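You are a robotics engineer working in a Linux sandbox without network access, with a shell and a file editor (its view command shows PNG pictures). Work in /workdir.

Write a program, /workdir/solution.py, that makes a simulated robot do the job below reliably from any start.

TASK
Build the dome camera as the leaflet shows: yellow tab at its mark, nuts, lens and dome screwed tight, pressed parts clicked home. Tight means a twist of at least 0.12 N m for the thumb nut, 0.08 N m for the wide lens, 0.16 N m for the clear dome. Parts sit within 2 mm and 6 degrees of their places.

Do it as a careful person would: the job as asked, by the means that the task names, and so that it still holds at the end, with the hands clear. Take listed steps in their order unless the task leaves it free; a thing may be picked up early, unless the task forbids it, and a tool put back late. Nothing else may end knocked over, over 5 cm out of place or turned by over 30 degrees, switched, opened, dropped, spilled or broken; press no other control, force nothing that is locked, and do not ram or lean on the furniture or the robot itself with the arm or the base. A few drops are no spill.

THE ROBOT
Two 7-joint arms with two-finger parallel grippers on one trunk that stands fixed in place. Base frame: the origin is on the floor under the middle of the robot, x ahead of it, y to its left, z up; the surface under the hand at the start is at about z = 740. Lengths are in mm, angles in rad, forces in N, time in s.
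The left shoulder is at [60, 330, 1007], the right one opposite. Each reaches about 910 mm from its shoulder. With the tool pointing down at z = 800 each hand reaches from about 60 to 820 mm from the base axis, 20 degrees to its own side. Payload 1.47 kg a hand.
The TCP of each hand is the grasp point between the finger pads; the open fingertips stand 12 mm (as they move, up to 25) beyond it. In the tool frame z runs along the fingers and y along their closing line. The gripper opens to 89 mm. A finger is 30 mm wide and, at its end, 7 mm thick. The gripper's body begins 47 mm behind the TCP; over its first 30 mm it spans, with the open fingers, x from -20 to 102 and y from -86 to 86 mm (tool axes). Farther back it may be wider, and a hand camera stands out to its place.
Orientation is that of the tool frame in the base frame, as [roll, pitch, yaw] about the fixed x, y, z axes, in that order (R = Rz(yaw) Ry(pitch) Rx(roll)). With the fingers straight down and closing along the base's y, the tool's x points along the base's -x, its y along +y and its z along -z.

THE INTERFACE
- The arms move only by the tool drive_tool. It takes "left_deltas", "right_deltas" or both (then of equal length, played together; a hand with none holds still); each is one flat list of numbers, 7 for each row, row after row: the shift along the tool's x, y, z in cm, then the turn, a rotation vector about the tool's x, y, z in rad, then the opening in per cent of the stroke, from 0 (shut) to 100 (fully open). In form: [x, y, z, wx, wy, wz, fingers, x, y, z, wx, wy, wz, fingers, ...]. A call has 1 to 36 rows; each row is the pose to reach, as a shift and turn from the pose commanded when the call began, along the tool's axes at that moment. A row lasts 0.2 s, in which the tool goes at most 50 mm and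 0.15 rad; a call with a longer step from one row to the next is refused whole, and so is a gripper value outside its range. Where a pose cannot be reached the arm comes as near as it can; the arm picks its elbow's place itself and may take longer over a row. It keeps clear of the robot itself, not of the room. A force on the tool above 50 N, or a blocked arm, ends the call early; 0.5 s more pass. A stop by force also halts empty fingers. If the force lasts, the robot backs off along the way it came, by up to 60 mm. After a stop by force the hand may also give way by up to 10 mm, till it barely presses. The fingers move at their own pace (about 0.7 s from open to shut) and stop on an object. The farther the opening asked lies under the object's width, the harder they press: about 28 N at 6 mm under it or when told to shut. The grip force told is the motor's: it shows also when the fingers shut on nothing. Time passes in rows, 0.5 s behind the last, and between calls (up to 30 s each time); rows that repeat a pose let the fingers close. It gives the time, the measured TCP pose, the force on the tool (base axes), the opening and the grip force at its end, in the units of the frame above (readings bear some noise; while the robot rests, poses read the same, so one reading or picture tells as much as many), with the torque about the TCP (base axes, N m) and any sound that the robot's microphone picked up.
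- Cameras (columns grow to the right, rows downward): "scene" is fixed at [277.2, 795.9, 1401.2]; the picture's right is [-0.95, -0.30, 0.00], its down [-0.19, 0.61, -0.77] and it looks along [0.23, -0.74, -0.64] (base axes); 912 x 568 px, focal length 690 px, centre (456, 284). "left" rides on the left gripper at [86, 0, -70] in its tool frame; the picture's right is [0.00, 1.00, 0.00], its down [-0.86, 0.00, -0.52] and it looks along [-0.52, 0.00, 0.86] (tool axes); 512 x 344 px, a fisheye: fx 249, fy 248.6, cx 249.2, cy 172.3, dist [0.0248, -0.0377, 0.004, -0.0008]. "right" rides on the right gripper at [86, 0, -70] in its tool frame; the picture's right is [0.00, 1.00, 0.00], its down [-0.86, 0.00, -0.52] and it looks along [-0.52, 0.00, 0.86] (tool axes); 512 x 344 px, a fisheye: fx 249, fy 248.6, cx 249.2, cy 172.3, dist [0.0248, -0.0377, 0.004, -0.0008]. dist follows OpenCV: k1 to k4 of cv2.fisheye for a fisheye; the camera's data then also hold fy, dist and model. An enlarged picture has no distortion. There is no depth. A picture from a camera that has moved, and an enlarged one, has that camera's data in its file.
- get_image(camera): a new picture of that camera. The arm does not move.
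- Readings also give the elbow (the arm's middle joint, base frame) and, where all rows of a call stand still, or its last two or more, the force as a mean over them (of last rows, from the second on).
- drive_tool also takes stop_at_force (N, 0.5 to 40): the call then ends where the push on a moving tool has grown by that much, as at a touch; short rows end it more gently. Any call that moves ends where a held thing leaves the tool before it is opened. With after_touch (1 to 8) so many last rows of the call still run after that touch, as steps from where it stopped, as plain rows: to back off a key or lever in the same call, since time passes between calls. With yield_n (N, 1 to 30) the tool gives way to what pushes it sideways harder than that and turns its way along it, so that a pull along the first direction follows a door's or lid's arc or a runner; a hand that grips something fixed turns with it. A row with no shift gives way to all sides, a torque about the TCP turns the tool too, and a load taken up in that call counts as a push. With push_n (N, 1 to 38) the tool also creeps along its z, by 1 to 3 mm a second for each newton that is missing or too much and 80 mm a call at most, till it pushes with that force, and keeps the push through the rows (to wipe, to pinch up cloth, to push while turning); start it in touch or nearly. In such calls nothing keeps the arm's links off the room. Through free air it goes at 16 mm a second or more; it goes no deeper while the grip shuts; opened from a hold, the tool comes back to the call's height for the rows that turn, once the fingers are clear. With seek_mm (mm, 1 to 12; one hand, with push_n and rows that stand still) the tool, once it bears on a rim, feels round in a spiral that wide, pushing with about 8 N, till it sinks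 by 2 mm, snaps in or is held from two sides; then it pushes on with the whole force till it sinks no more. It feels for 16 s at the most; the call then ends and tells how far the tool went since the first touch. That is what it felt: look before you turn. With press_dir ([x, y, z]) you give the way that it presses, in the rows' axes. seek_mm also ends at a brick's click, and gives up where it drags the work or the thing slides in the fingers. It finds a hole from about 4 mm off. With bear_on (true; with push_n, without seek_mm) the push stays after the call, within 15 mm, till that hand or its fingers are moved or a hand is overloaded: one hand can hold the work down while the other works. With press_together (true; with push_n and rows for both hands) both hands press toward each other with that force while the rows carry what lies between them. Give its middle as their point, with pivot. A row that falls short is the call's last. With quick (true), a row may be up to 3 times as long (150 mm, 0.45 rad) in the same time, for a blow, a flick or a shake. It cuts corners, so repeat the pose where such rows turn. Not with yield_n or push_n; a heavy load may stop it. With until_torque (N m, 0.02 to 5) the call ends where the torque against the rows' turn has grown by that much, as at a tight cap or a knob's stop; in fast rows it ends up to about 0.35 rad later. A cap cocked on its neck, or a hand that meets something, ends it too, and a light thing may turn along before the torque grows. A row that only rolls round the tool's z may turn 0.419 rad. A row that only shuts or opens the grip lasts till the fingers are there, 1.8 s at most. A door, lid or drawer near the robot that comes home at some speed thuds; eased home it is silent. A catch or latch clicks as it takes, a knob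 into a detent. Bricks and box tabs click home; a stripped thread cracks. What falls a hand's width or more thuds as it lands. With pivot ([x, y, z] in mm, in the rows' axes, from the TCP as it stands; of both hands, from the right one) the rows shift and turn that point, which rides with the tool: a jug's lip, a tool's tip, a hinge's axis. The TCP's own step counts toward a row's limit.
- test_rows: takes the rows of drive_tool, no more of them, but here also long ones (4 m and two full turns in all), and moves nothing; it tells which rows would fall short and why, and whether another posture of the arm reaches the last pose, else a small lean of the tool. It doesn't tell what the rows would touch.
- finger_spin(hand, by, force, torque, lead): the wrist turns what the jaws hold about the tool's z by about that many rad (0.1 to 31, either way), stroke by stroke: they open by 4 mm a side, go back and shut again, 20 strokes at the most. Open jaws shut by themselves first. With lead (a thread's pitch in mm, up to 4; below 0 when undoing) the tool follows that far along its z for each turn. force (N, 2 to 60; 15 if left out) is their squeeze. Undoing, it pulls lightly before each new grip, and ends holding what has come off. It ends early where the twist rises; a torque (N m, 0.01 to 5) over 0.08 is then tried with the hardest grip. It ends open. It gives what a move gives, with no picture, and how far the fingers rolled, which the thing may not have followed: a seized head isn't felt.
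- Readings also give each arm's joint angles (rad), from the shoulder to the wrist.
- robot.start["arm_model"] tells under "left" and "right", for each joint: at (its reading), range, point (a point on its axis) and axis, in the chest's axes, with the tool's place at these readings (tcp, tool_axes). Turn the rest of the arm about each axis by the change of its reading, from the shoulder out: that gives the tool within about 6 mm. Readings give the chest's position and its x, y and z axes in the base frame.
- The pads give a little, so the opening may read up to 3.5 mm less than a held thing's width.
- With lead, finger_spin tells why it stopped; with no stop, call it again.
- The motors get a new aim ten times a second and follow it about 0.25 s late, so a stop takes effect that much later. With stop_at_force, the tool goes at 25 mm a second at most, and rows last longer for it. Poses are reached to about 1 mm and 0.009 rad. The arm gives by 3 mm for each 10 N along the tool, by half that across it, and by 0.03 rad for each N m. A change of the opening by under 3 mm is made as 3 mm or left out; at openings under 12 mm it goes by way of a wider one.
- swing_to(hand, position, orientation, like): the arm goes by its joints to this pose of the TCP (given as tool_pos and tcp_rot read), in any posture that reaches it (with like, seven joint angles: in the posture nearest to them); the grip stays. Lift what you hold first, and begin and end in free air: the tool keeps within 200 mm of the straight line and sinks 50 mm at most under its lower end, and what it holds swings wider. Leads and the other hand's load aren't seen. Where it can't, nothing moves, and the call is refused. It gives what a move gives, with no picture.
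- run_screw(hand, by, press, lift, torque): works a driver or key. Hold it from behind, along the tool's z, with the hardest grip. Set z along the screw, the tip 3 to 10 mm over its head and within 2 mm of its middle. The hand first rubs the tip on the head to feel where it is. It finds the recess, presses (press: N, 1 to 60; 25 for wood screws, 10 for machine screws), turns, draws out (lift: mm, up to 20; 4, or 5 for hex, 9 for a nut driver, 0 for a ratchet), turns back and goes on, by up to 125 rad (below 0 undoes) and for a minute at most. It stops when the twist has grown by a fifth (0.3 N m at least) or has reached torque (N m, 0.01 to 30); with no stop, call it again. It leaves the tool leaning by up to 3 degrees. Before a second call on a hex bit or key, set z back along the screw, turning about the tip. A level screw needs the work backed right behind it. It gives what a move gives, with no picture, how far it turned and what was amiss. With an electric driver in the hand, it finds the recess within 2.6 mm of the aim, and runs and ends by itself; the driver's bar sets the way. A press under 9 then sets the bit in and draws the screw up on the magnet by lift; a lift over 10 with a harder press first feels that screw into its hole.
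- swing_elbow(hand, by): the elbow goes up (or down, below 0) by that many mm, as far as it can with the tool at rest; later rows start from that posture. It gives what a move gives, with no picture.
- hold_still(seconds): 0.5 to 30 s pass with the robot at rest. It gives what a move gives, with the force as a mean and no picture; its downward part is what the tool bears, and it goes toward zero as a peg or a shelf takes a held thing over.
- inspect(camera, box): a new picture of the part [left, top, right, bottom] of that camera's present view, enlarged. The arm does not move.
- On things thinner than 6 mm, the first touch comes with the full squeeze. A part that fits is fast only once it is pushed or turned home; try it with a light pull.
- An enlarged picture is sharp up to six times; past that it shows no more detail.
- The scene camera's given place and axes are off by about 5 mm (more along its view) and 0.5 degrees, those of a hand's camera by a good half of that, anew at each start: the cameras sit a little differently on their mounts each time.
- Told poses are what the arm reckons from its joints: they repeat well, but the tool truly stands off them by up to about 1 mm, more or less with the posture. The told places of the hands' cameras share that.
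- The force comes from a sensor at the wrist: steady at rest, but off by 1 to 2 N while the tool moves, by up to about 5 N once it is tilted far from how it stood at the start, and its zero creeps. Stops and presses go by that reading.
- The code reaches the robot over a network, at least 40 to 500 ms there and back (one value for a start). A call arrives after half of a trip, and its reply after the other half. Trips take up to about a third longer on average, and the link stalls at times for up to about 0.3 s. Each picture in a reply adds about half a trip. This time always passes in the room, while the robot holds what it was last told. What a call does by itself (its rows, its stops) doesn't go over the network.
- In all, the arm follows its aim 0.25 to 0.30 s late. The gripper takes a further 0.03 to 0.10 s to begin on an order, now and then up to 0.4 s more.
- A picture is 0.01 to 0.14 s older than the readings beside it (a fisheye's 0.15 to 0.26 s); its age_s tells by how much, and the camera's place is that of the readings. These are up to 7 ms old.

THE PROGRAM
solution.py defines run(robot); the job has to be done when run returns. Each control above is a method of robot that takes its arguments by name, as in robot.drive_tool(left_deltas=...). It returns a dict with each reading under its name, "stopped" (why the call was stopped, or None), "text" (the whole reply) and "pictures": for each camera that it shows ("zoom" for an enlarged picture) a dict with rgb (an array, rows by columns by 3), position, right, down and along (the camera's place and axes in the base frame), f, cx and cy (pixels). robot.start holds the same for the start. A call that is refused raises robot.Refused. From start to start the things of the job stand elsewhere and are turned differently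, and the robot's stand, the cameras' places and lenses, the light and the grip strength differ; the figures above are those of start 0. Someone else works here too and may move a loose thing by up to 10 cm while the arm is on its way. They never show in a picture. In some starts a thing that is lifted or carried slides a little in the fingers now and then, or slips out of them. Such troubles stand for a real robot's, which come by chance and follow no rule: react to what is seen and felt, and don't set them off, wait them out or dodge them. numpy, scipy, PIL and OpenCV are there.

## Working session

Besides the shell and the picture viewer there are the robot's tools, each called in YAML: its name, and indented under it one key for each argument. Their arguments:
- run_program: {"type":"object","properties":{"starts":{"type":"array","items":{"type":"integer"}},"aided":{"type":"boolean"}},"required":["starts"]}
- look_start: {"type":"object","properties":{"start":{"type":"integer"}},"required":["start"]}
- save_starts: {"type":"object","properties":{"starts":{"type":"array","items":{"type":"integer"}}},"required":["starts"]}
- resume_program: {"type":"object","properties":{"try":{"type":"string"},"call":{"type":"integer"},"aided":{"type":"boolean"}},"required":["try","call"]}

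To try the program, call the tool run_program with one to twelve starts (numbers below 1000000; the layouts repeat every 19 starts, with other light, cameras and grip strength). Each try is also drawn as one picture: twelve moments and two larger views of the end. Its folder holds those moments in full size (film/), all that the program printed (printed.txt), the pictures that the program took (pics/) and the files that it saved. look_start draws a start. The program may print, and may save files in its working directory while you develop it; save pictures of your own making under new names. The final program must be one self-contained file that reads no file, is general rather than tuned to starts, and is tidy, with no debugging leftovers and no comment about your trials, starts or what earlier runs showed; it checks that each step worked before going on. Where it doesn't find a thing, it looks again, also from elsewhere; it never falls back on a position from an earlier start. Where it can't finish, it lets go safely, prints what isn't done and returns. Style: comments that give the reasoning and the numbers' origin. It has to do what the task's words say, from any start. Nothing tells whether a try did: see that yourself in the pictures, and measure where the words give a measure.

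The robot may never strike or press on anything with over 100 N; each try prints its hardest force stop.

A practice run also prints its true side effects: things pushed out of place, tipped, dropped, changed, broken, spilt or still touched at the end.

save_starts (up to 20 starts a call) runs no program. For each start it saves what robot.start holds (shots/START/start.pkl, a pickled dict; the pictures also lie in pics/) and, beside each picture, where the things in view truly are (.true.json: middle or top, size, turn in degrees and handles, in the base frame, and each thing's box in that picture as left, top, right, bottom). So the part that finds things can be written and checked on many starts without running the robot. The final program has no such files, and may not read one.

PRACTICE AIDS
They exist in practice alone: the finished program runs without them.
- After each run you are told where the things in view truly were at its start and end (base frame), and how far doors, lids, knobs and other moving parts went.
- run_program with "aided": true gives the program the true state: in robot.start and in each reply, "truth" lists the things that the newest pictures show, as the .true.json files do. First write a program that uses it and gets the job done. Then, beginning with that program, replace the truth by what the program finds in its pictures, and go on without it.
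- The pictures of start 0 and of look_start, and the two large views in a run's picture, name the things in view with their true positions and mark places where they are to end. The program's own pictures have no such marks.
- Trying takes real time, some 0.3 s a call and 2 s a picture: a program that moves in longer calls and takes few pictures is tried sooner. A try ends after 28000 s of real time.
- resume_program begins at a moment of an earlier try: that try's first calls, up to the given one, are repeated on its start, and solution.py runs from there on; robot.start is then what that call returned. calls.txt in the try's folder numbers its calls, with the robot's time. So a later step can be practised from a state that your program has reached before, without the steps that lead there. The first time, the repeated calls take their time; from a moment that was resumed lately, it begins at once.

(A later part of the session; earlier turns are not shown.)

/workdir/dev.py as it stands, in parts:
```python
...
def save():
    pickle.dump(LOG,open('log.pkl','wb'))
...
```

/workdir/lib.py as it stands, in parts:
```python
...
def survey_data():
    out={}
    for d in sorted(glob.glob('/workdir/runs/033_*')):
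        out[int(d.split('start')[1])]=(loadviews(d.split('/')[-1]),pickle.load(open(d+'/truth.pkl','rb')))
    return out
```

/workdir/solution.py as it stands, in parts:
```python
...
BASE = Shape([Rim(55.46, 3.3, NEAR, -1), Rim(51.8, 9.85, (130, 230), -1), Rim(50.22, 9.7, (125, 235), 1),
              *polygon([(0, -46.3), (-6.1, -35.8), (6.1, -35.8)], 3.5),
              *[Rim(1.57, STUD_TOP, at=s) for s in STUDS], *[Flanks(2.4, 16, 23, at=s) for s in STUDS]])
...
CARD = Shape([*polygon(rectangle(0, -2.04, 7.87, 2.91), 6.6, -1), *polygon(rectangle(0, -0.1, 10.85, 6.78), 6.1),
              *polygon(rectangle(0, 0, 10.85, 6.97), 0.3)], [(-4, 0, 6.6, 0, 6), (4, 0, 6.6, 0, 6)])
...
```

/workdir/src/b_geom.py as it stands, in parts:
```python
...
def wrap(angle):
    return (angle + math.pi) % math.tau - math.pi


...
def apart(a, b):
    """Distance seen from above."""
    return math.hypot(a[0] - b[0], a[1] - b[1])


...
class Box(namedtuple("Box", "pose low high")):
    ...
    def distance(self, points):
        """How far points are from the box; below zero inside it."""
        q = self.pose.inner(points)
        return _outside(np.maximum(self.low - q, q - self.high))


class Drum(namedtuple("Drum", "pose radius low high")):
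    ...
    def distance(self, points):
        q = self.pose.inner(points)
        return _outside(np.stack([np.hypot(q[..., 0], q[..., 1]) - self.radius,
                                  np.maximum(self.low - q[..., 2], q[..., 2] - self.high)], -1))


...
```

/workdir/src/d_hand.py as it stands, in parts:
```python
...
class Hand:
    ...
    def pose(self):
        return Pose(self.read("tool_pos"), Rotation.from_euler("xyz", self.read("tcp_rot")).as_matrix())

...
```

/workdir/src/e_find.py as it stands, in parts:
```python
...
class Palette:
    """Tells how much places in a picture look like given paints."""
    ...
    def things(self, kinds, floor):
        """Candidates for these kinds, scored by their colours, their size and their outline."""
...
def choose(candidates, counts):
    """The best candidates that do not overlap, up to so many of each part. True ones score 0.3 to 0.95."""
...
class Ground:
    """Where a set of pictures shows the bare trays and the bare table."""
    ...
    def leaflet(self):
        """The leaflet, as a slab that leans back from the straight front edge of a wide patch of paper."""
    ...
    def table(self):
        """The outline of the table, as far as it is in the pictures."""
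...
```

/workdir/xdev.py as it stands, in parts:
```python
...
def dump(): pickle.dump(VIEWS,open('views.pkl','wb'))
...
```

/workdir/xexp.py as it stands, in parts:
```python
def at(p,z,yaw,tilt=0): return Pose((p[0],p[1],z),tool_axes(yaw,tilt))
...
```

```bash
cd /workdir && for f in e9.py e14.py e15.py e16.py; do echo "=== $f"; cat $f; done
```

```text
=== e9.py
def main(robot,s):
    L,R=s.L,s.R
    print([k for k in s.link.reading])
    s.bd=Pose.upright((524,43,755),math.radians(131))
    c=s.card; a=math.radians(55); rot=math.radians(78)
    yaw=c.yaw-math.pi/2     # camera on the side of the card's lower edge (+y)
    def corner(at_,axes,gap): return Pose(at_-axes@np.array([-15.5,0,tip_depth(gap)+0.5]),axes)
    A=tool_axes(yaw,-a)
    print('tool z',A[:,2],'x',A[:,0],'card y',c.axes[:,1])
    t=corner(c.outer((0,6.95-9.5,1.0)),A,22)
    L.opening=34
    ok=L.travel(at(t.at,830,yaw),830); print(ok)
    L.go(t.shifted((0,0,25))); show(L,'tilted'); c2=find(L,CARD,c,25,yawslack=0.05,zs=0.3)
    t=corner(c2.outer((0,6.95-9.5,1.0)),A,22)
    L.go(t.shifted((0,0,8))); L.drive(L.line(t,2)+[t],stop_at_force=5); show(L,'down'); print(t.at)
    L.set_gap(14); show(L,'grip'); g=L.pose.inverse()*c2
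    L.go(L.pose.shifted((0,0,20)),pace=10); L.look((L.pose*g).at,25)
    edge=Pose((0,6.95,0))
    want=c2*edge*Pose((0,0,0),turn((-rot,0,0)))*edge.inverse()
    t=want*g.inverse()
    L.go(t.shifted((0,0,15))); L.look((L.pose*g).at,25); show(L,'turned'); print(t.at)
    lower(L,18,force=3,pace=1); brief(L,'stand',g,want)
    L.set_gap(32); L.go(L.pose.shifted((0,0,30)),pace=10)
    up=c2*edge*Pose((0,0,0),turn((-math.pi/2,0,0)))*edge.inverse()
    mid=up.outer((0,0,3.3))
    L.go(at(mid,748+14+15+25,yaw)); L.look(mid,25)
    print(tru(L,'radio card'))
    L.go(at(mid,748+7.5+25.3,yaw),pace=5); L.set_gap(14); show(L,'grip')
    g=L.pose.inverse()*Pose.upright((*mid[:2],748),c2.yaw+math.pi)   # slot frame: label faces -y
    L.go(L.pose.shifted((0,0,25)),pace=10); L.look((L.pose*g).at+7*UP,25)
    yaw=s.bd.yaw+wrap(yaw-c2.yaw-math.pi)
    over(s,L,g,(*SLOT,9),yaw); L.look(s.bd.outer((*SLOT,7)),30)
    lower(L,8,force=3,pace=1); brief(L,'card',g,s.bd)
    for F in (6,12): still(L,4,push_n=F); brief(L,' push %d'%F,g,s.bd)
    L.drive([L.pose.shifted((0,0,4))]*2)
    L.set_gap(27); L.go(L.pose.shifted((0,0,20)),pace=10); L.look(s.bd.outer((*SLOT,7)),30)
    checkpoint(s,'card')
    m=s.T['night module'][0]
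    yaw=bestyaw(L,m.at,[m.yaw+math.pi/2,m.yaw-math.pi/2]); print('module yaw',yaw)
    g=pick(L,MODULE,m,yaw,14,20,11,yawslack=0.1,radius=25)
    yaw=s.bd.yaw+wrap(yaw_of(L.pose)-(L.pose*g).yaw)
    over(s,L,g,(0,0,32),yaw,clear=45); L.look(s.bd.outer((0,0,30)),30)
    lower(L,9,force=3,pace=1); brief(L,'module',g,s.bd)
    for F in (6,12): still(L,4,push_n=F); brief(L,' push %d'%F,g,s.bd)
    L.drive([L.pose.shifted((0,0,4))]*2)
    L.set_gap(24); L.go(L.pose.shifted((0,0,20)),pace=10); L.look(s.bd.outer((0,0,30)),30)
    thumb(L,s.bd.outer((0,0,48)),yaw,(10,20,30,38),ref=s.bd)
    L.look(s.bd.outer((0,0,30)),60)
    L.travel(at((450,330),930,yaw),930)
    checkpoint(s,'module')
=== e14.py
def main(robot,s):
    L,R=s.L,s.R; h=R
    print(R.calibrate())
    a=math.radians(45); yaw=math.pi+0.3
    def corner(at_,axes,gap): return Pose(at_-axes@np.array([-15.5,0,tip_depth(gap)+0.5]),axes)
    p=Pose((414,-163,748)); lens=Pose((408,-251,748))
    for dip in (5.0,):
        A=tool_axes(yaw,-a); side=A[:,1]*np.sign(A[:,1][1])
        R.opening=13
        t=corner(p.at+17*side+(10-dip)*UP,A,3)
        print(R.travel(at(t.at,840,yaw),840))
        R.go(t.shifted((0,0,25))); show(R,'tilted'); p=find(R,SEAL,p,30,zs=0.2)
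        t=corner(p.at+17*side+(10-dip)*UP,A,3)
        R.go(t.shifted((0,0,10))); R.drive(R.line(t,2)+[t],stop_at_force=5); show(R,'down'); print(t.at); R.look(p.at+5*UP,30)
        R.set_gap(0); show(R,'grip'); g=R.pose.inverse()*p
        R.look(p.at+5*UP,30)
        R.go(R.pose.shifted((0,0,25)),pace=10); show(R,'up'); print(tru(R,'light seal'))
        v=R.look((R.pose*g).at+5*UP,30)
        q=slide_onto(v,SEAL,v.tool*g,2); f=settle([(v,SEAL)],q,(1,1,0.5,0.05,0.05,1e-4),prior=v.tool*g); g2=v.tool.inverse()*f.pose
        print('in hand',g.at,g2.at,turn_of(g.axes.T@g2.axes),f.support); g=g2
        for k in range(2):
            R.go(R.pose.shifted((100,0,50))); R.go(R.pose.shifted((-100,0,-50)))
        v=R.look((R.pose*g).at+5*UP,30); show(R,'carried')
        q=slide_onto(v,SEAL,v.tool*g,2); f=settle([(v,SEAL)],q,(1,1,0.5,0.05,0.05,1e-4),prior=v.tool*g); g2=v.tool.inverse()*f.pose
        print('in hand',g.at,g2.at,turn_of(g.axes.T@g2.axes),f.support); g=g2
        want=Pose(lens.at+(20)*UP,p.axes); t=want*g.inverse()
        R.go(t.shifted(40*level(yaw)+(0,0,5))); lens=find(R,LENS,lens,30,zs=0.2)
        want=Pose(lens.at+(16)*UP,p.axes); t=want*g.inverse(); R.go(t.shifted((0,0,5))); R.go(t,pace=5); exact_foot(R,g,want.at); R.look(want.at,30)
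        lower(R,10,force=2,pace=1); brief(R,'seal',g,lens); R.look(want.at,30); print(tru(R,'light seal'),tru(R,'wide lens'))
        R.set_gap(10); R.look(want.at,30); R.go(R.pose.shifted((0,0,25)),pace=10); R.look(want.at,30); print(tru(R,'light seal'),tru(R,'wide lens'))
    R.opening=32; R.go(at(lens.at,830,yaw)); R.look(lens.at+5*UP,30)
    R.travel(at((500,-250),900,wristyaw(R,np.array([500,-250,900]),-2.6)),900); show(R,'w %.2f'%R.wrist)
    rows=[0,0,0,0,0,0,0]
    for i in range(1,14): rows+=[0,0,0.02*i,0,0,0.4*i,0]
    rows+=[0,0,0.26,0,0,5.2,0]+[0,0,0.26,0,0,5.2,40]
    try:
        r=s.link.call('drive_tool',right_deltas=rows); show(R,'w %.2f'%R.wrist)
    except robot.Refused as e: print('refused',e)
    for opt in ({},dict(until_torque=0.1),dict(quick=True)):
        R.travel(at((500,-250),900,wristyaw(R,np.array([500,-250,900]),-2.6)),900); show(R,'w %.2f'%R.wrist)
        rows=[0,0,0,0,0,0,0]
        for i in range(1,14): rows+=[0,0,0.02*i if 'quick' in opt else 0,0,0,0.4*i,0]
        try:
            r=s.link.call('drive_tool',right_deltas=rows,**opt); show(R,'%s w %.2f'%(opt,R.wrist))
        except robot.Refused as e: print('refused',e)
    R.travel(at((500,-250),900,0.5),900); show(R,'w %.2f'%R.wrist)
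    r=s.link.call('finger_spin',hand='right',by=12,force=20,lead=0.5); show(R,'spin w %.2f'%R.wrist)
=== e15.py
def main(robot,s):
    L,R=s.L,s.R
    T={}
    def keep(r):
        for t in r.get('truth',[]): T[(t['name'],tuple(t.get('centre',t.get('top',()))))]=t
    keep(robot.start)
    _call=s.link.call
    def call(name,**k):
        r=_call(name,**k); keep(r); return r
    s.link.call=call
    for h in (L,R): h.travel(at((400,330*h.outward),1000,0),1000)
    for h,ys in ((L,(130,420)),(R,(-100,-380))):
        h.travel(at((336,ys[0]),960,0),960)
        print(h.calibrate()); h.opening=STROKE
        for x,y in [(336,ys[0]),(486,ys[0]),(636,ys[0]),(636,ys[1]),(486,ys[1]),(336,ys[1])]:
            h.travel(at((x,y),960,0),960); h.view([121,0,377,220])
    pickle.dump(list(T.values()),open('truth.pkl','wb'))
=== e16.py
def main(robot,s):
    L,R=s.L,s.R
    st=s.bd.outer((*STUDS[0],0))
    def rel():
        T=tru(R); n=min([t for t in T if t['name']=='thumb nut'],key=lambda t:apart(t['centre'],st)); b=[t for t in T if t['name']=='camera base'][0]
        return 'base %s rel %.0f'%(b['yaw'],n['yaw']-b['yaw'])
    def line(tag,t0=0):
        tw=twist(R,g)-t0
        print(tag,'z %.1f yaw %.1f'%(R.pose.at[2],math.degrees(yaw_of(R.pose))),R.read('ft_force'),'gap',R.gap,R.read('gripper_force'),'twist %.3f'%tw,rel(),(R.link.reading['stopped'] or '')[:80])
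    L.set_gap(22); L.go(L.pose.shifted((0,0,40)),pace=10); L.travel(at((480,230),900,math.pi),900)
    if R.mount is MOUNT or np.allclose(R.mount.at,MOUNT.at): print(R.calibrate())
    yaw=heading(s.bd.at-st); R.opening=22
    R.travel(at(st,830,yaw),880)
    g=Pose((0,0,25.4+6.7)); N=[Pose.upright((*st[:2],756.7))]
    def regrip(dy,opening,tips=6.7,off=0):
        R.set_gap(21); R.go(R.pose.shifted((0,0,max(0,790-R.pose.at[2]))),pace=5)
        N[0]=find(R,NUT,N[0],20,reach=3,zs=0.3)
        g.at[:]=(-off,0,25.4+tips)
        t=tool_for(R,g,np.r_[N[0].at[:2],756.7],yaw+dy); R.go(Pose((*t.at[:2],R.pose.at[2]),t.axes)); R.go(t,pace=5)
        R.opening=opening; spin(R,g,0,pre=1,hold=2); line('grip'); return twist(R,g)
    N[0]=find(R,NUT,N[0],20,reach=4,zs=0.3)
    az=math.radians(65)
    A=turn((az-math.pi/2)*UP)@turn((-math.radians(45),0,0))@tool_axes(math.pi); tip=s.bd.at+12*level(az)+29.6*UP
    T=Pose(tip-A[:,2]*25.7,A); L.opening=0
    def hold():
        L.go(T.shifted(-A[:,2]*8),pace=20)
        L.drive(L.line(T.shifted(A[:,2]*6),1),stop_at_force=3); show(L,'touch'); print((L.pose.outer((0,0,25.7))-s.bd.at))
        still(L,6,push_n=18,bear_on=True,press_dir=[float(v) for v in unit(A.T@np.array([0,0,-1.0]))]); show(L,'bear')
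    regrip(0.25,21)
    print(L.travel(at(tip+110*level(az),880,yaw_of(T)),900)); L.go(T.shifted(-A[:,2]*60)); show(L,'near')
    hold()
    print('== two hands, weak')
    for k in range(2):
        t0=regrip(0.25+0.1*k,13)
        for i in range(6): spin(R,g,0.08,step=0.04); line(' turn',t0)
    print('== two hands, full')
    for k in range(2):
        t0=regrip(0.25+0.1*k,0)
        for i in range(6): spin(R,g,0.08,step=0.04); line(' turn',t0)
    print('== finger_spin')
    for k in range(2):
        t0=regrip(0.3,0)
        r=s.link.call('finger_spin',hand='right',by=0.6,force=60,torque=0.2,lead=0.8); show(R,'spun'); line(' after',t0)
    print('== undo')
    for k in range(2):
        t0=regrip(-0.25,0)
        for i in range(4): spin(R,g,-0.08,step=0.04); line(' turn',t0)
    R.set_gap(21)
    L.go(T.shifted(-A[:,2]*60),pace=10)
    print('== tips on board, weak')
    for k in range(3):
        t0=regrip(0.2+0.1*k,13,tips=1.0,off=9)
        spin(R,g,0,hold=5,push_n=20); line(' press',t0)
        for i in range(4): spin(R,g,0.1,step=0.05,push_n=20); line(' turn',t0)
        R.drive([R.pose.shifted((0,0,9))]*2)
    R.set_gap(21)
```

View /workdir/start0/pics/000_scene.png

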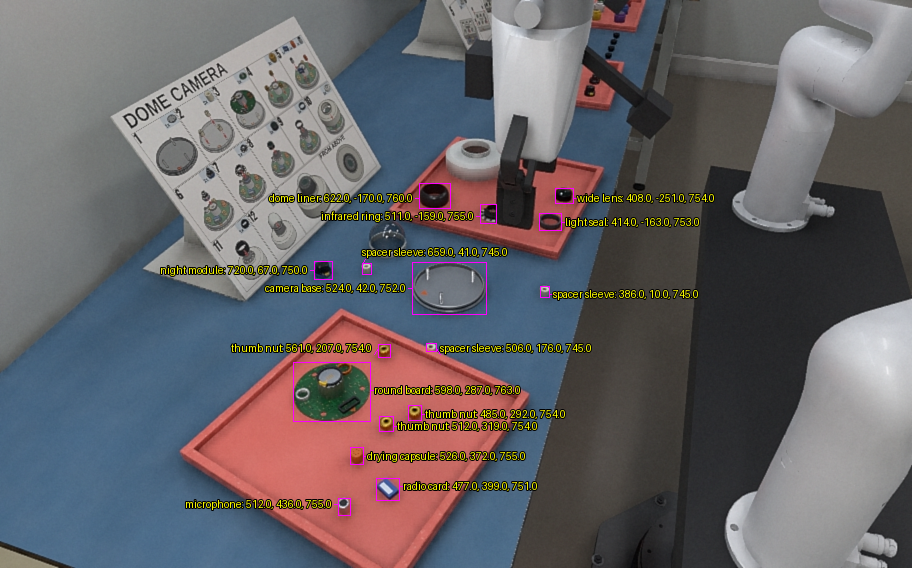

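```bash
cd /workdir && for f in e5.py e6.py e7.py e8.py e10.py e11.py e12.py e13.py; do echo "=== $f"; cat $f; done | cut -c1-220
```

```text
=== e5.py
def main(robot,s):
    L,R=s.L,s.R
    R.travel(at((450,-400),950,-0.3),950); L.travel(at((450,80),880,0),880)
    for h in (L,R): print(h.calibrate(),h.mount.at)
    J=[(L,'base',(524,42,740),112,25,4),(L,'sleeve',(386,10,740),13,11,4),(L,'module',(720,67,740),25,20,3),(L,'board',(598,287,748),96,30,4),(L,'nut',(485,292,748),15,12,4),
       (L,'capsule',(526,372,748),14,14,4),(L,'mic',(512,436,748),12,14,4),(L,'card',(477,399,748),22,7,4),None,
       (R,'ir',(511,-159,748),45,15,4),(R,'lens',(408,-251,748),30,13,4),(R,'seal',(414,-163,748),37,10,4),(R,'liner',(622,-170,748),53,24,4),(R,'housing',(584,-310,748),112,43,4),(R,'dome',(651,-29,740),60,45,3),(R,'bas
    for j in J:
        if j is None: L.travel(at((400,450),950,0.6),900); continue
        h,name,p,w,ht,n=j; p=np.array(p,float); TAG[0]=name
        h.opening=min(STROKE,w+12)
        turns=[0.5,2.07,3.64,5.21] if n==4 else [0.4,1.2,5.2]
        if h.wrist>0: turns=turns[::-1]
        for wt in turns:
            yaw=h.azimuth(p)+h.outward*wt
            z=p[2]+ht+(15 if w<90 else 25)+tip_depth(h.opening)
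            t=at(p+(15*level(yaw) if w>90 else 0),max(z,800),yaw)
            h.travel(t,860 if wt==turns[0] else t.at[2])
            if np.linalg.norm(h.pose.at-t.at)>3: show(h,name+' short')
            h.look(p+ht/2*UP,max(w,ht)*0.6+8)
=== e6.py
def main(robot,s):
    L,R=s.L,s.R; b=s.b; g=s.g
    def where(): 
        p=b.inverse()*(L.pose*g); print('   ',p.at,np.degrees(turn_of(p.axes)))
    t0=L.pose
    for off in [(0.8,0,0),(-1,1,0),(0,-1.5,0),(0,0,0)]:
        L.drive([Pose((*L.pose.at[:2],t0.at[2]+3),L.pose.axes)]*2); L.go(t0.shifted(off)); where()
        lower(L,4,force=2,pace=1); show(L,'touch'); where()
        still(L,2,push_n=8,seek_mm=3); show(L,'seek'); where()
    L.look(b.at+20*UP,70)
    L.set_gap(45); L.go(L.pose.shifted((0,0,40)),pace=10)
    s.bd=find_board(L,b*Pose((0,0,13.7)))
    checkpoint(s,'board')
    g=pick(L,NUT,s.T['thumb nut'][1],0.6,15,12,5.5,off=9)
    s.g=g
    k=0; st=s.bd.outer((*STUDS[k],11)); yaw=heading(st-b.at)
    L.travel(tool_for(L,g,st+4*UP,yaw),850)
    s.bd=find_board(L,s.bd); st=s.bd.outer((*STUDS[k],11))
    L.go(tool_for(L,g,st+1.5*UP,yaw)); exact_foot(L,g,st+1.5*UP)
    lower(L,8,force=4,pace=1); show(L,'nut'); print(s.bd.inner(foot(L,g)))
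    L.look(st,20)
    checkpoint(s,'nut_on')
=== e7.py
def main(robot,s):
    L,R=s.L,s.R; g=s.g
    st=s.bd.outer((*STUDS[0],0))
    def rel():
        T=tru(L); n=min([t for t in T if t['name']=='thumb nut'],key=lambda t:apart(t['centre'],st)); b=[t for t in T if t['name']=='camera base'][0]
        return 'nut %s %s base %s rel %.1f'%(n['yaw'],n['foot_top_z'],b['yaw'],n['yaw']-b['yaw'])
    def line(tag):
        print(tag,'z %.1f yaw %.1f'%(L.pose.at[2],math.degrees(yaw_of(L.pose))),L.read('ft_force'),'gap',L.gap,'twist %.3f'%twist(L,g),rel(),L.link.reading['stopped'] or '',L.link.reading.get('sound',''))
    print(tru(L,'thumb nut',st)); print(tru(L,'round board'))
    def regrip(yaw):
        L.set_gap(20); line('open')
        s.bd=deck(L,s.bd,span=0.3)
        n=find(L,NUT,Pose.upright((*s.bd.outer((*STUDS[0],0))[:2],756.7)),20,reach=2,zs=0.3)
        t=tool_for(L,g,np.r_[n.at[:2],756.7],yaw); L.go(t)
        L.opening=0; spin(L,g,0,pre=1,hold=1); line('grip')
    for F,a in ((8,0.15),(8,0.15),(10,0.15),(10,-0.15)):
        regrip(heading(s.bd.outer((*STUDS[0],0))-s.bd.at)+0.15)
        for k in range(3):
            spin(L,g,a,step=0.05,hold=1,push_n=F); line('turn')
        L.drive([L.pose.shifted((0,0,F*0.45))]*2); line('unpress')
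=== e8.py
def main(robot,s):
    L,R=s.L,s.R
    s.bd=Pose.upright((*s.bd.at[:2],755.0),s.bd.yaw)
    for name,shape,w,hh,sock in (('drying capsule',CAPSULE,14,13,CAPSULE_SOCKET),('microphone',MICROPHONE,11.8,13.5,MIC_SOCKET)):
        g=pick(L,shape,s.T[name][0],0.8,w,hh,7,off=0)
        a=heading(s.bd.outer((*sock,0))-s.bd.at); yaw=bestyaw(L,s.bd.at,[a,a+math.pi])
        over(s,L,g,(*sock,9),yaw)
        L.look(s.bd.outer((*sock,7)),25)
        lower(L,8,force=3,pace=1); brief(L,name,g,s.bd)
        for F in (6,12): still(L,4,push_n=F); brief(L,' push %d'%F,g,s.bd)
        L.drive([L.pose.shifted((0,0,4))]*2)
        L.set_gap(w+6); L.go(L.pose.shifted((0,0,20)),pace=10)
        find(L,shape,s.bd*Pose((*sock,2)),20,reach=2,zs=2)
        thumb(L,s.bd.outer((*sock,1.6+hh+4)),yaw,(10,20,30,38),ref=s.bd)
        find(L,shape,s.bd*Pose((*sock,2)),20,reach=2,zs=2)
    checkpoint(s,'mic')
    # card: flat to a clear spot, then stand it up
    c=s.T['radio card'][0]
    yaw=bestyaw(L,c.at,[c.yaw+math.pi/2,c.yaw-math.pi/2])
    g=pick(L,CARD,c,yaw,21.7,6.6,1.5,yawslack=0.05)
    spot=np.array([600,290,748.0]); az=L.azimuth(spot)
    want=Pose.upright(spot+1*UP,az-math.pi/2); t=want*g.inverse()
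    L.travel(t.shifted((0,0,10)),830); lower(L,14,force=3); brief(L,'card down',g,want)
    L.set_gap(32); L.go(L.pose.shifted((0,0,25)),pace=10)
    s.card=find(L,CARD,want.shifted((0,0,-1)),25,yawslack=0.05,zs=0.3)
    checkpoint(s,'card_flat')
=== e10.py
DECK2=Shape([Rim(47.37,1.72),Rim(8.35,6.97,FAR,-1,MIC_SOCKET),Rim(9.17,6.95,FAR,0,CAPSULE_SOCKET),*polygon([(0,-46.7),(-4,-42),(4,-42)],1.7,-1),
   Rim(55.46,3.3-15,NEAR,-1),Rim(4.53,15.2,sign=1,at=MIC_SOCKET),Rim(6.82,14.4,at=CAPSULE_SOCKET)],[(0,0,16.5,1.6,45),*[(*p,8,1.6,19) for p in STUDS]])
def main(robot,s):
    L,R=s.L,s.R
    s.bd=Pose.upright((526,43,755),math.radians(131))
    yaw=0.5
    g=pick(R,IR_RING,s.T['infrared ring'][0],yaw,26,15,9.5,radius=32)
    over(s,R,g,(0,0,50),yaw,shape=DECK2,clear=55); R.look(s.bd.outer((0,0,40)),35)
    lower(R,25,force=3,pace=1); brief(R,'ir',g,s.bd); R.look(s.bd.outer((0,0,35)),35)
    for F in (6,12,20,30,38): still(R,4,push_n=F); brief(R,' push %d'%F,g,s.bd)
    R.drive([R.pose.shifted((0,0,12))]*2); brief(R,' up',g,s.bd)
    R.set_gap(40); R.go(R.pose.shifted((0,0,20)),pace=10); s.bd=deck(R,s.bd,shape=DECK2)
    ir=find(R,IR_RING,s.bd*Pose((0,0,30)),35,zs=3); print(s.bd.inner(ir.at),tru(R,'infrared ring'))
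    checkpoint(s,'ir')
    g=pick(R,LENS,s.T['wide lens'][0],yaw,30,12.5,4.5,radius=28); s.g=g
    over(s,R,g,(0,0,50),yaw,shape=DECK2,clear=55); R.look(s.bd.outer((0,0,45)),35)
    lower(R,15,force=3,pace=1); brief(R,'lens',g,s.bd); R.look(s.bd.outer((0,0,45)),35)
    checkpoint(s,'lens_on')
    for i in range(6):
        r=spin(R,g,0.5,push_n=6); brief(R,' turn',g,s.bd); print('    twist %.3f'%twist(R,g))
        if abs(twist(R,g))>0.1: break
    print(tru(R,'wide lens'),tru(R,'camera base'))
    checkpoint(s,'lens1')
=== e11.py
def main(robot,s):
    L,R=s.L,s.R; g=s.g; h=R
    def yaws(): return [(t['name'][:6],t['yaw'],t['foot_top_z'][0]) for t in tru(h) if t['name'] in('wide lens','camera base','infrared ring','night module')]
    def regrip(q):
        h.set_gap(38); p=h.pose*g
        y=wristyaw(h,p.at,q); t=tool_for(h,g,np.r_[p.at[:2],795.5],y); h.travel(t,t.at[2]); h.go(t)
        h.opening=0; spin(h,g,0,pre=1); brief(h,'grip %.2f'%h.wrist,g,s.bd); return twist(h,g)
    for k in range(3):
        t0=regrip(-2.5); spin(h,g,0,z0=3,hold=1); tws=[]
        for i in range(10):
            spin(h,g,0.5,dz=0.08); tws.append(twist(h,g)-t0)
            if tws[-1]>0.035: break
        brief(h,str(np.round(tws,2)),g,s.bd); print(yaws())
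        h.drive([h.pose.shifted((0,0,2))]*2)
        if tws[-1]>0.035: break
    for F in (6,12,18):
        t0=regrip(0); spin(h,g,0,z0=F*0.6,hold=1)
        for i in range(4):
            spin(h,g,0.2,step=0.08); brief(h,' turn %.3f'%(twist(h,g)-t0),g,s.bd); print('     ',yaws())
            if twist(h,g)-t0>0.14: break
        h.drive([h.pose.shifted((0,0,h.read('ft_force')[2]*0.5))]*2)
        if i<3: break
    h.set_gap(40); h.go(h.pose.shifted((0,0,30)),pace=10)
    checkpoint(s,'lens')
=== e12.py
FOOT=Shape([Rim(55.46,3.3,NEAR,-1),Rim(47.37,16.7)],[(0,0,22,10,65)])
def centre(s,h,g,z,yaw,shape,clear):
    h.travel(at(s.c.at+35*level(yaw),740+clear+g.at[2],yaw),740+clear+g.at[2])
    s.c=find(h,shape,s.c,70,reach=5,zs=0.3)
    place=s.c.at+z*UP; t=tool_for(h,g,place,yaw); h.go(Pose((*t.at[:2],h.pose.at[2]),t.axes)); h.go(t,pace=10); exact_foot(h,g,place)
def main(robot,s):
    L,R=s.L,s.R; g=s.g; h=R
    def yaws(): return [(t['name'][:6],t['yaw']) for t in tru(h) if t['name'] in('wide lens','camera base','infrared ring')]
    s.c=Pose((530,45,740)); yaw=math.pi/2
    R.travel(at(s.c.at+35*level(yaw),850,yaw),850); s.c=find(h,FOOT,s.c,70,reach=5,zs=0.3)
    bd=s.c.shifted(15*UP); c=bd.at
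    g=Pose((-8,0,25.3+5.5))
    def grip(y):
        h.set_gap(38); t=tool_for(h,g,c+38.5*UP,y); h.go(Pose((*t.at[:2],h.pose.at[2]),t.axes)); h.go(t,pace=8)
        h.opening=0; spin(h,g,0,pre=1); return twist(h,g)
    t0=grip(yaw+0.4); print(yaws())
    spin(h,g,0,z0=4,hold=1)
    spin(h,g,0.8,step=0.41,quick=True); brief(h,'flick %.3f'%(twist(h,g)-t0),g,bd); print(yaws())
    h.drive([h.pose.shifted((0,0,4))]*2)
    t0=grip(yaw+0.2); print(yaws())
    A=turn((-math.radians(45),0,0))@tool_axes(0); tip=c+(0,23.5,30.3)
    t=Pose(tip-A[:,2]*25.7,A); L.opening=0
    print(L.travel(at(tip+(0,110,0),880,0),900))
    L.go(t.shifted(-A[:,2]*60)); show(L,'far')
    L.go(t.shifted(-A[:,2]*12),pace=10); show(L,'near'); L.look(tip,50); R.look(tip,50)
    L.drive(L.line(t.shifted(A[:,2]*3),1),stop_at_force=3); show(L,'touch'); print((L.pose.outer((0,0,25.7))-c))
    still(L,4,push_n=10,bear_on=True); show(L,'bear'); print((L.pose.outer((0,0,25.7))-c)); show(R,'R'); print(twist(h,g)-t0,yaws())
    for i in range(7):
        spin(h,g,0.08,step=0.04); tw=twist(h,g)-t0; brief(h,' turn %.3f'%tw,g,bd); print('     ',L.read('ft_force'),yaws())
        if tw>0.135: break
    L.go(t.shifted(-A[:,2]*60),pace=10); h.set_gap(40); h.go(h.pose.shifted((0,0,30)),pace=10); print(yaws())
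    L.go(at((450,330),930,0))
    checkpoint(s,'tight')
    yaw=3.0
    g=pick(R,SEAL,Pose((414,-163,748)),yaw,36.7,9.5,3,radius=30,squeeze=3,safe=870)
    centre(s,R,g,70,yaw,FOOT,80); R.look(s.c.at+65*UP,35)
    lower(R,22,force=3,pace=1); brief(R,'seal',g,s.c); R.look(s.c.at+60*UP,35)
    press(R,(6,12,20),g,s.c)
    R.set_gap(48); R.go(R.pose.shifted((0,0,20)),pace=10); R.look(s.c.at+60*UP,35); print(tru(R,'light seal'))
    checkpoint(s,'seal')
    yaw=1.5
    g=pick(R,HOUSING,Pose((587,-309,748)),yaw,54,41,34.5,radius=70,squeeze=20,safe=870); s.g=g; show(R,'weight')
    centre(s,R,g,72,yaw,FOOT,80); R.look(s.c.at+40*UP,70)
    lower(R,30,force=3,pace=1); brief(R,'housing',g,s.c); R.look(s.c.at+40*UP,70)
    lower(R,45,force=3,pace=1); brief(R,'housing',g,s.c); R.look(s.c.at+30*UP,70)
    checkpoint(s,'housing_on')
    press(R,(6,12,20,30,40),g,s.c)
    R.set_gap(68); R.go(R.pose.shifted((0,0,30)),pace=10); R.look(s.c.at+30*UP,70); print(tru(R,'camera shell'))
    checkpoint(s,'housing')
=== e13.py
FOOT=Shape([Rim(55.46,3.3,NEAR,-1),Rim(47.37,16.7)],[(0,0,22,10,65)])
SHELL=Shape([Rim(55.54,4,(-35,35)),Rim(55.52,29.48,(-120,120)),Rim(25.13,43.97,(-60,60),1)],[(0,0,20,30,68)])
def centre(s,h,g,z,yaw,shape,clear):
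    h.travel(at(s.c.at+35*level(yaw),740+clear+g.at[2],yaw),740+clear+g.at[2])
    s.c=find(h,shape,s.c,70,reach=5,zs=0.3)
    place=s.c.at+z*UP; t=tool_for(h,g,place,yaw); h.go(Pose((*t.at[:2],h.pose.at[2]),t.axes)); h.go(t,pace=10); exact_foot(h,g,place)
def main(robot,s):
    L,R=s.L,s.R; g=s.g; h=R
    def yaws(names=('wide lens','camera base','infrared ring')): return [(t['name'][:9],t['yaw'],t['foot_top_z'][0]) for t in tru(h) if t['name'] in names]
    s.c=Pose((530,45,740)); yaw=math.pi/2
    R.travel(at(s.c.at+35*level(yaw),850,yaw),850); s.c=find(h,FOOT,s.c,70,reach=5,zs=0.3)
    bd=s.c.shifted(15*UP); c=bd.at
    g=Pose((-8,0,25.3+5.5))
    def grip(y):
        h.set_gap(38); t=tool_for(h,g,c+38.5*UP,y); h.go(Pose((*t.at[:2],h.pose.at[2]),t.axes)); h.go(t,pace=8)
        h.opening=0; spin(h,g,0,pre=1); return twist(h,g)
    t0=grip(yaw); print(yaws())
    A=turn((-math.radians(45),0,0))@tool_axes(0); tip=c+(0,23.5,30.3)
    t=Pose(tip-A[:,2]*25.7,A); L.opening=0
    print(L.travel(at(tip+(0,110,0),880,0),900))
    L.go(t.shifted(-A[:,2]*60))
    L.go(t.shifted(-A[:,2]*8),pace=10)
    L.drive(L.line(t.shifted(A[:,2]*3),1),stop_at_force=3); show(L,'touch'); print((L.pose.outer((0,0,25.7))-c))
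    still(L,6,push_n=18,bear_on=True,press_dir=[float(v) for v in unit(A.T@np.array([0,-0.3,-1.0]))]); show(L,'bear'); print((L.pose.outer((0,0,25.7))-c)); show(R,'R'); print(twist(h,g)-t0,yaws())
    for sgn,n in ((-1,6),(1,9),(-1,3),(1,5)):
        for i in range(n):
            spin(h,g,sgn*0.07,step=0.035); tw=twist(h,g)-t0; print(' turn %d %.3f'%(sgn,tw),L.read('ft_force'),yaws())
            if tw>0.135: break
    L.go(t.shifted(-A[:,2]*60),pace=10); h.set_gap(40); h.go(h.pose.shifted((0,0,30)),pace=10); print(yaws())
    L.go(at((450,330),930,0))
    yaw=3.0
    R.opening=47; R.travel(at((414,-163),800,yaw),870); p=find(R,SEAL,Pose((414,-163,748)),30)
    t=at(p.at,748+2.5+24.8,yaw); R.go(Pose((*t.at[:2],R.pose.at[2]),t.axes)); R.go(t,pace=5)
    for w in (34,31,28):
        R.opening=w; still(R,5); show(R,'seal %d'%w); R.look(p.at+5*UP,30)
        if R.read('gripper_force')>4: break
    g=R.pose.inverse()*p
    R.go(R.pose.shifted((0,0,25)),pace=10); show(R,'lifted'); R.look((R.pose*g).at+5*UP,30); print(tru(R,'light seal'))
    centre(s,R,g,70,yaw,FOOT,80); R.look(s.c.at+65*UP,35)
    lower(R,18,force=3,pace=1); brief(R,'seal',g,s.c); R.look(s.c.at+60*UP,35); print(tru(R,'light seal'))
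    press(R,(6,12,20),g,s.c); print(tru(R,'light seal'))
    R.set_gap(48); R.go(R.pose.shifted((0,0,20)),pace=10); R.look(s.c.at+60*UP,35); print(tru(R,'light seal'))
    checkpoint(s,'seal')
    yaw=1.5
    g=pick(R,HOUSING,Pose((587,-309,748)),yaw,54,41,34.5,radius=70,squeeze=20,safe=870); s.g=g
    centre(s,R,g,72,yaw,FOOT,80)
    R.go(R.pose.shifted((0,0,-55)),pace=8)
    lower(R,20,force=3,pace=1); brief(R,'housing',g,s.c)
    press(R,(10,20,30,40),g,s.c)
    R.set_gap(68); R.go(R.pose.shifted((0,0,30)),pace=10); print(tru(R,'camera shell'))
    g=pick(R,LINER,Pose((622,-170,748)),yaw,52,23,5,radius=40,squeeze=6,safe=870); s.g=g; show(R,'liner')
    centre(s,R,g,72,yaw,SHELL,80); R.look(s.c.at+65*UP,45)
    lower(R,32,force=3,pace=1); brief(R,'liner',g,s.c); R.look(s.c.at+55*UP,45); print(tru(R,'dome liner'))
    press(R,(6,12,20,30),g,s.c)
    R.set_gap(66); R.go(R.pose.shifted((0,0,30)),pace=10); R.look(s.c.at+55*UP,45); print(tru(R,'dome liner'))
    checkpoint(s,'liner')
    g=pick(R,DOME,Pose((652,-29,740)),yaw,59,45,2,radius=45,squeeze=6,safe=880); s.g=g; show(R,'dome')
    centre(s,R,g,75,yaw,SHELL,85); R.look(s.c.at+65*UP,45)
    lower(R,40,force=3,pace=1); brief(R,'dome',g,s.c); R.look(s.c.at+55*UP,45); print(tru(R,'clear dome'))
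    press(R,(6,),g,s.c)
    checkpoint(s,'dome_on')
    names=('camera shell','camera base','clear dome','dome liner')
    def regrip(q):
        h.set_gap(68); p=h.pose*g
        y=wristyaw(h,p.at,q); t=tool_for(h,g,np.r_[s.c.at[:2],p.at[2]],y); h.travel(t,t.at[2]); h.go(t)
        h.opening=0; spin(h,g,0,pre=1); brief(h,'grip %.2f'%h.wrist,g,s.c); return twist(h,g)
    for k in range(6):
        t0=regrip(-2.5); spin(h,g,0,z0=3,hold=1); tws=[]
        for i in range(10):
            spin(h,g,0.5,dz=0.15); tws.append(twist(h,g)-t0)
            if tws[-1]>0.045: break
        brief(h,str(np.round(tws,2)),g,s.c); print(yaws(names))
        h.drive([h.pose.shifted((0,0,max(0,h.read('ft_force')[2]*0.45)))]*2)
        if tws[-1]>0.045: break
    for F in (12,24):
        t0=regrip(0); spin(h,g,0,z0=F*0.6,hold=1)
        for i in range(6):
            spin(h,g,0.14,step=0.07); brief(h,' turn %.3f'%(twist(h,g)-t0),g,s.c); print('     ',yaws(names))
            if twist(h,g)-t0>0.24: break
        h.drive([h.pose.shifted((0,0,h.read('ft_force')[2]*0.5))]*2)
        if i<5: break
    h.set_gap(70); h.go(h.pose.shifted((0,0,50)),pace=10); R.look(s.c.at+55*UP,65)
    checkpoint(s,'dome')
```

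```bash
cd /workdir && cat > t17.py <<'EOF'
from lib import *
import time,sys
D=survey_data(); R={}
NAME={'camera base':'base','round board':'board'}
for s,(V,T) in D.items():
    t0=time.time(); G=Ground(V)
    trays=G.trays(); leaf=G.leaflet(); tab=G.table(); t1=time.time()
    def floor(p): return TRAY_FLOOR if any(t.distance(np.r_[p[:2],750])<-5 for t in trays) else TABLE
    C=[t for v in V for t in Palette(v).things([*POSTURES,BASE],floor)]
    ch=choose(C,{k:k.count for k in [*PARTS,BASE]})
    err=[]
    for t in T:
        n=NAME.get(t['name'],t['name']); c=[x for x in ch if x.kind.name==n]
        b=min(c,key=lambda x:apart(x.pose.at,t['centre'])) if c else None
        e=apart(b.pose.at,t['centre']) if b else 999
        ey=abs(math.degrees(wrap(b.pose.yaw-math.radians(t['yaw'])))) if b and b.kind.marks else 0
        if e>2.5 or ey>6 or abs(b.pose.at[2]-t['foot_top_z'][0])>2: err.append((n,round(e,1),round(ey)))
    print(s,len(C),len(ch),'%.1f %.1fs'%(t1-t0,time.time()-t1),err,[(round(float(x.score),2),x.kind is CARD) for x in sorted(C,key=lambda x:-x.score) if x.kind.part is CARD][:6])
    R[s]=dict(things=[(POSTURES+[BASE]).index(x.kind) for x in ch],poses=[(x.pose.at,x.pose.axes) for x in ch],trays=[((t.pose.at,t.pose.axes),t.low,t.high) for t in trays],leaf=[((t.pose.at,t.pose.axes),t.low,t.high) for t in leaf],table=tab)
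pickle.dump(R,open('tmp/maps.pkl','wb'))
EOF
timeout 570 python3 t17.py
```

```text
20 221 18 2.2 26.4s [] [(0.75, False), (0.69, True), (0.68, False), (0.68, False), (0.66, False), (0.61, True)]
21 226 18 1.4 23.3s [('night module', 1.6, 9)] [(0.79, False), (0.77, False), (0.74, False), (0.72, False), (0.62, True), (0.54, True)]
22 221 18 1.6 19.6s [('radio card', 3.3, 0)] [(0.7, True), (0.68, False), (0.64, True), (0.63, False), (0.63, False), (0.41, False)]
29 222 18 1.5 20.8s [] [(0.74, False), (0.73, False), (0.67, True), (0.66, False), (0.48, True), (0.43, True)]
30 217 18 1.4 20.3s [] [(0.69, False), (0.65, False), (0.63, True), (0.58, True), (0.56, False), (0.47, True)]
31 215 18 1.7 23.8s [('spacer sleeve', 3.4, 0), ('board', 5.0, 0), ('drying capsule', 2.8, 0), ('thumb nut', 2.7, 0), ('microphone', 3.3, 0), ('night module', 2.6, 4)] [(0.74, False), (0.68, False), (0.59, True), (0.53, True), (0.37, False), (0.36, False)]
32 202 18 1.8 19.7s [] [(0.85, False), (0.81, False), (0.8, False), (0.73, False), (0.65, True), (0.57, True)]
33 227 18 1.5 19.1s [('spacer sleeve', 3.3, 0)] [(0.78, False), (0.76, False), (0.75, False), (0.67, False), (0.65, True), (0.52, True)]
34 226 18 1.5 19.0s [] [(0.72, False), (0.67, False), (0.66, False), (0.65, True), (0.6, True), (0.59, False)]
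35 207 18 1.5 20.8s [] [(0.79, False), (0.72, False), (0.7, False), (0.66, False), (0.62, True), (0.58, True)]
36 209 18 2.0 23.4s [('thumb nut', 2.8, 0)] [(0.7, False), (0.69, False), (0.66, True), (0.51, True), (0.36, False), (0.28, False)]
37 238 18 1.7 20.6s [] [(0.81, False), (0.77, False), (0.73, False), (0.72, False), (0.67, True), (0.65, False)]
```

```bash
cd /workdir && ls runs | head -50 | tr '\n' ' '; ls -t tmp | head -60 | tr '\n' ' '; ls runs/00[1-6]*/pics 2>/dev/null | head -60 | tr '\n' ' '
```

```text
002_start0 003_start0 004_start0 005_start0 006_start0 007_start0 007_start1 007_start2 007_start3 007_start4 007_start5 007_start6 007_start7 007_start8 007_start9 008_start0 009_start0 010_start0 011_start0 012_start0 013_start0 014_start0 014_start19 014_start38 014_start57 015_start0 015_start38 015_start57 016_start0 017_start0 018_start0 019_start0 020_start0 021_start0 022_start0 023_start0 024_start0 025_start0 026_start0 027_start0 028_start0 029_start0 030_start0 031_start0 032_start0 032_start19 033_start20 033_start21 033_start22 033_start29 maps.pkl m.png cands.pkl ck.py m2.png fing2.pkl fing.pkl cal0_left.npy cal0_right.npy m5.png m4.png m3.png ov4.png ov3.png ov2.png ov1.png ov0.png runs/002_start0/pics: 000_left.json 000_left.png 000_right.json 000_right.png 000_scene.json 000_scene.png 001_zoom.json 001_zoom.png 002_zoom.json 002_zoom.png  runs/003_start0/pics: 000_left.json 000_left.png 000_right.json 000_right.png 000_scene.json 000_scene.png 002_right.json 002_right.png 003_zoom.json 003_zoom.png 004_zoom.json 004_zoom.png 005_zoom.json 005_zoom.png 006_zoom.json 006_zoom.png 007_zoom.json 007_zoom.png 008_zoom.json 008_zoom.png 009_zoom.json 009_zoom.png 010_zoom.json 010_zoom.png 011_zoom.json 011_zoom.png 012_zoom.json 012_zoom.png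 013_zoom.json 013_zoom.png 014_zoom.json 014_zoom.png 015_zoom.json 015_zoom.png 016_zoom.json 016_zoom.png 017_zoom.json 017_zoom.png 018_zoom.json 018_zoom.png 019_zoom.json 019_zoom.png 021_zoom.json 021_zoom.png 022_zoom.json 022_zoom.png 023_zoom.json 
```

```bash
cd /workdir && python3 -c "
from lib import *
fs=sorted(glob.glob('runs/003_start0/pics/*_zoom.png'))
print(len(fs))
ims=[cv2.resize(np.array(Image.open(f).convert('RGB')),(330,330)) for f in fs[:20]]
while len(ims)%5: ims.append(ims[0]*0)
Image.fromarray(np.vstack([np.hstack(ims[i:i+5]) for i in range(0,len(ims),5)])).save('tmp/m.png')
"
```

```text
25
```

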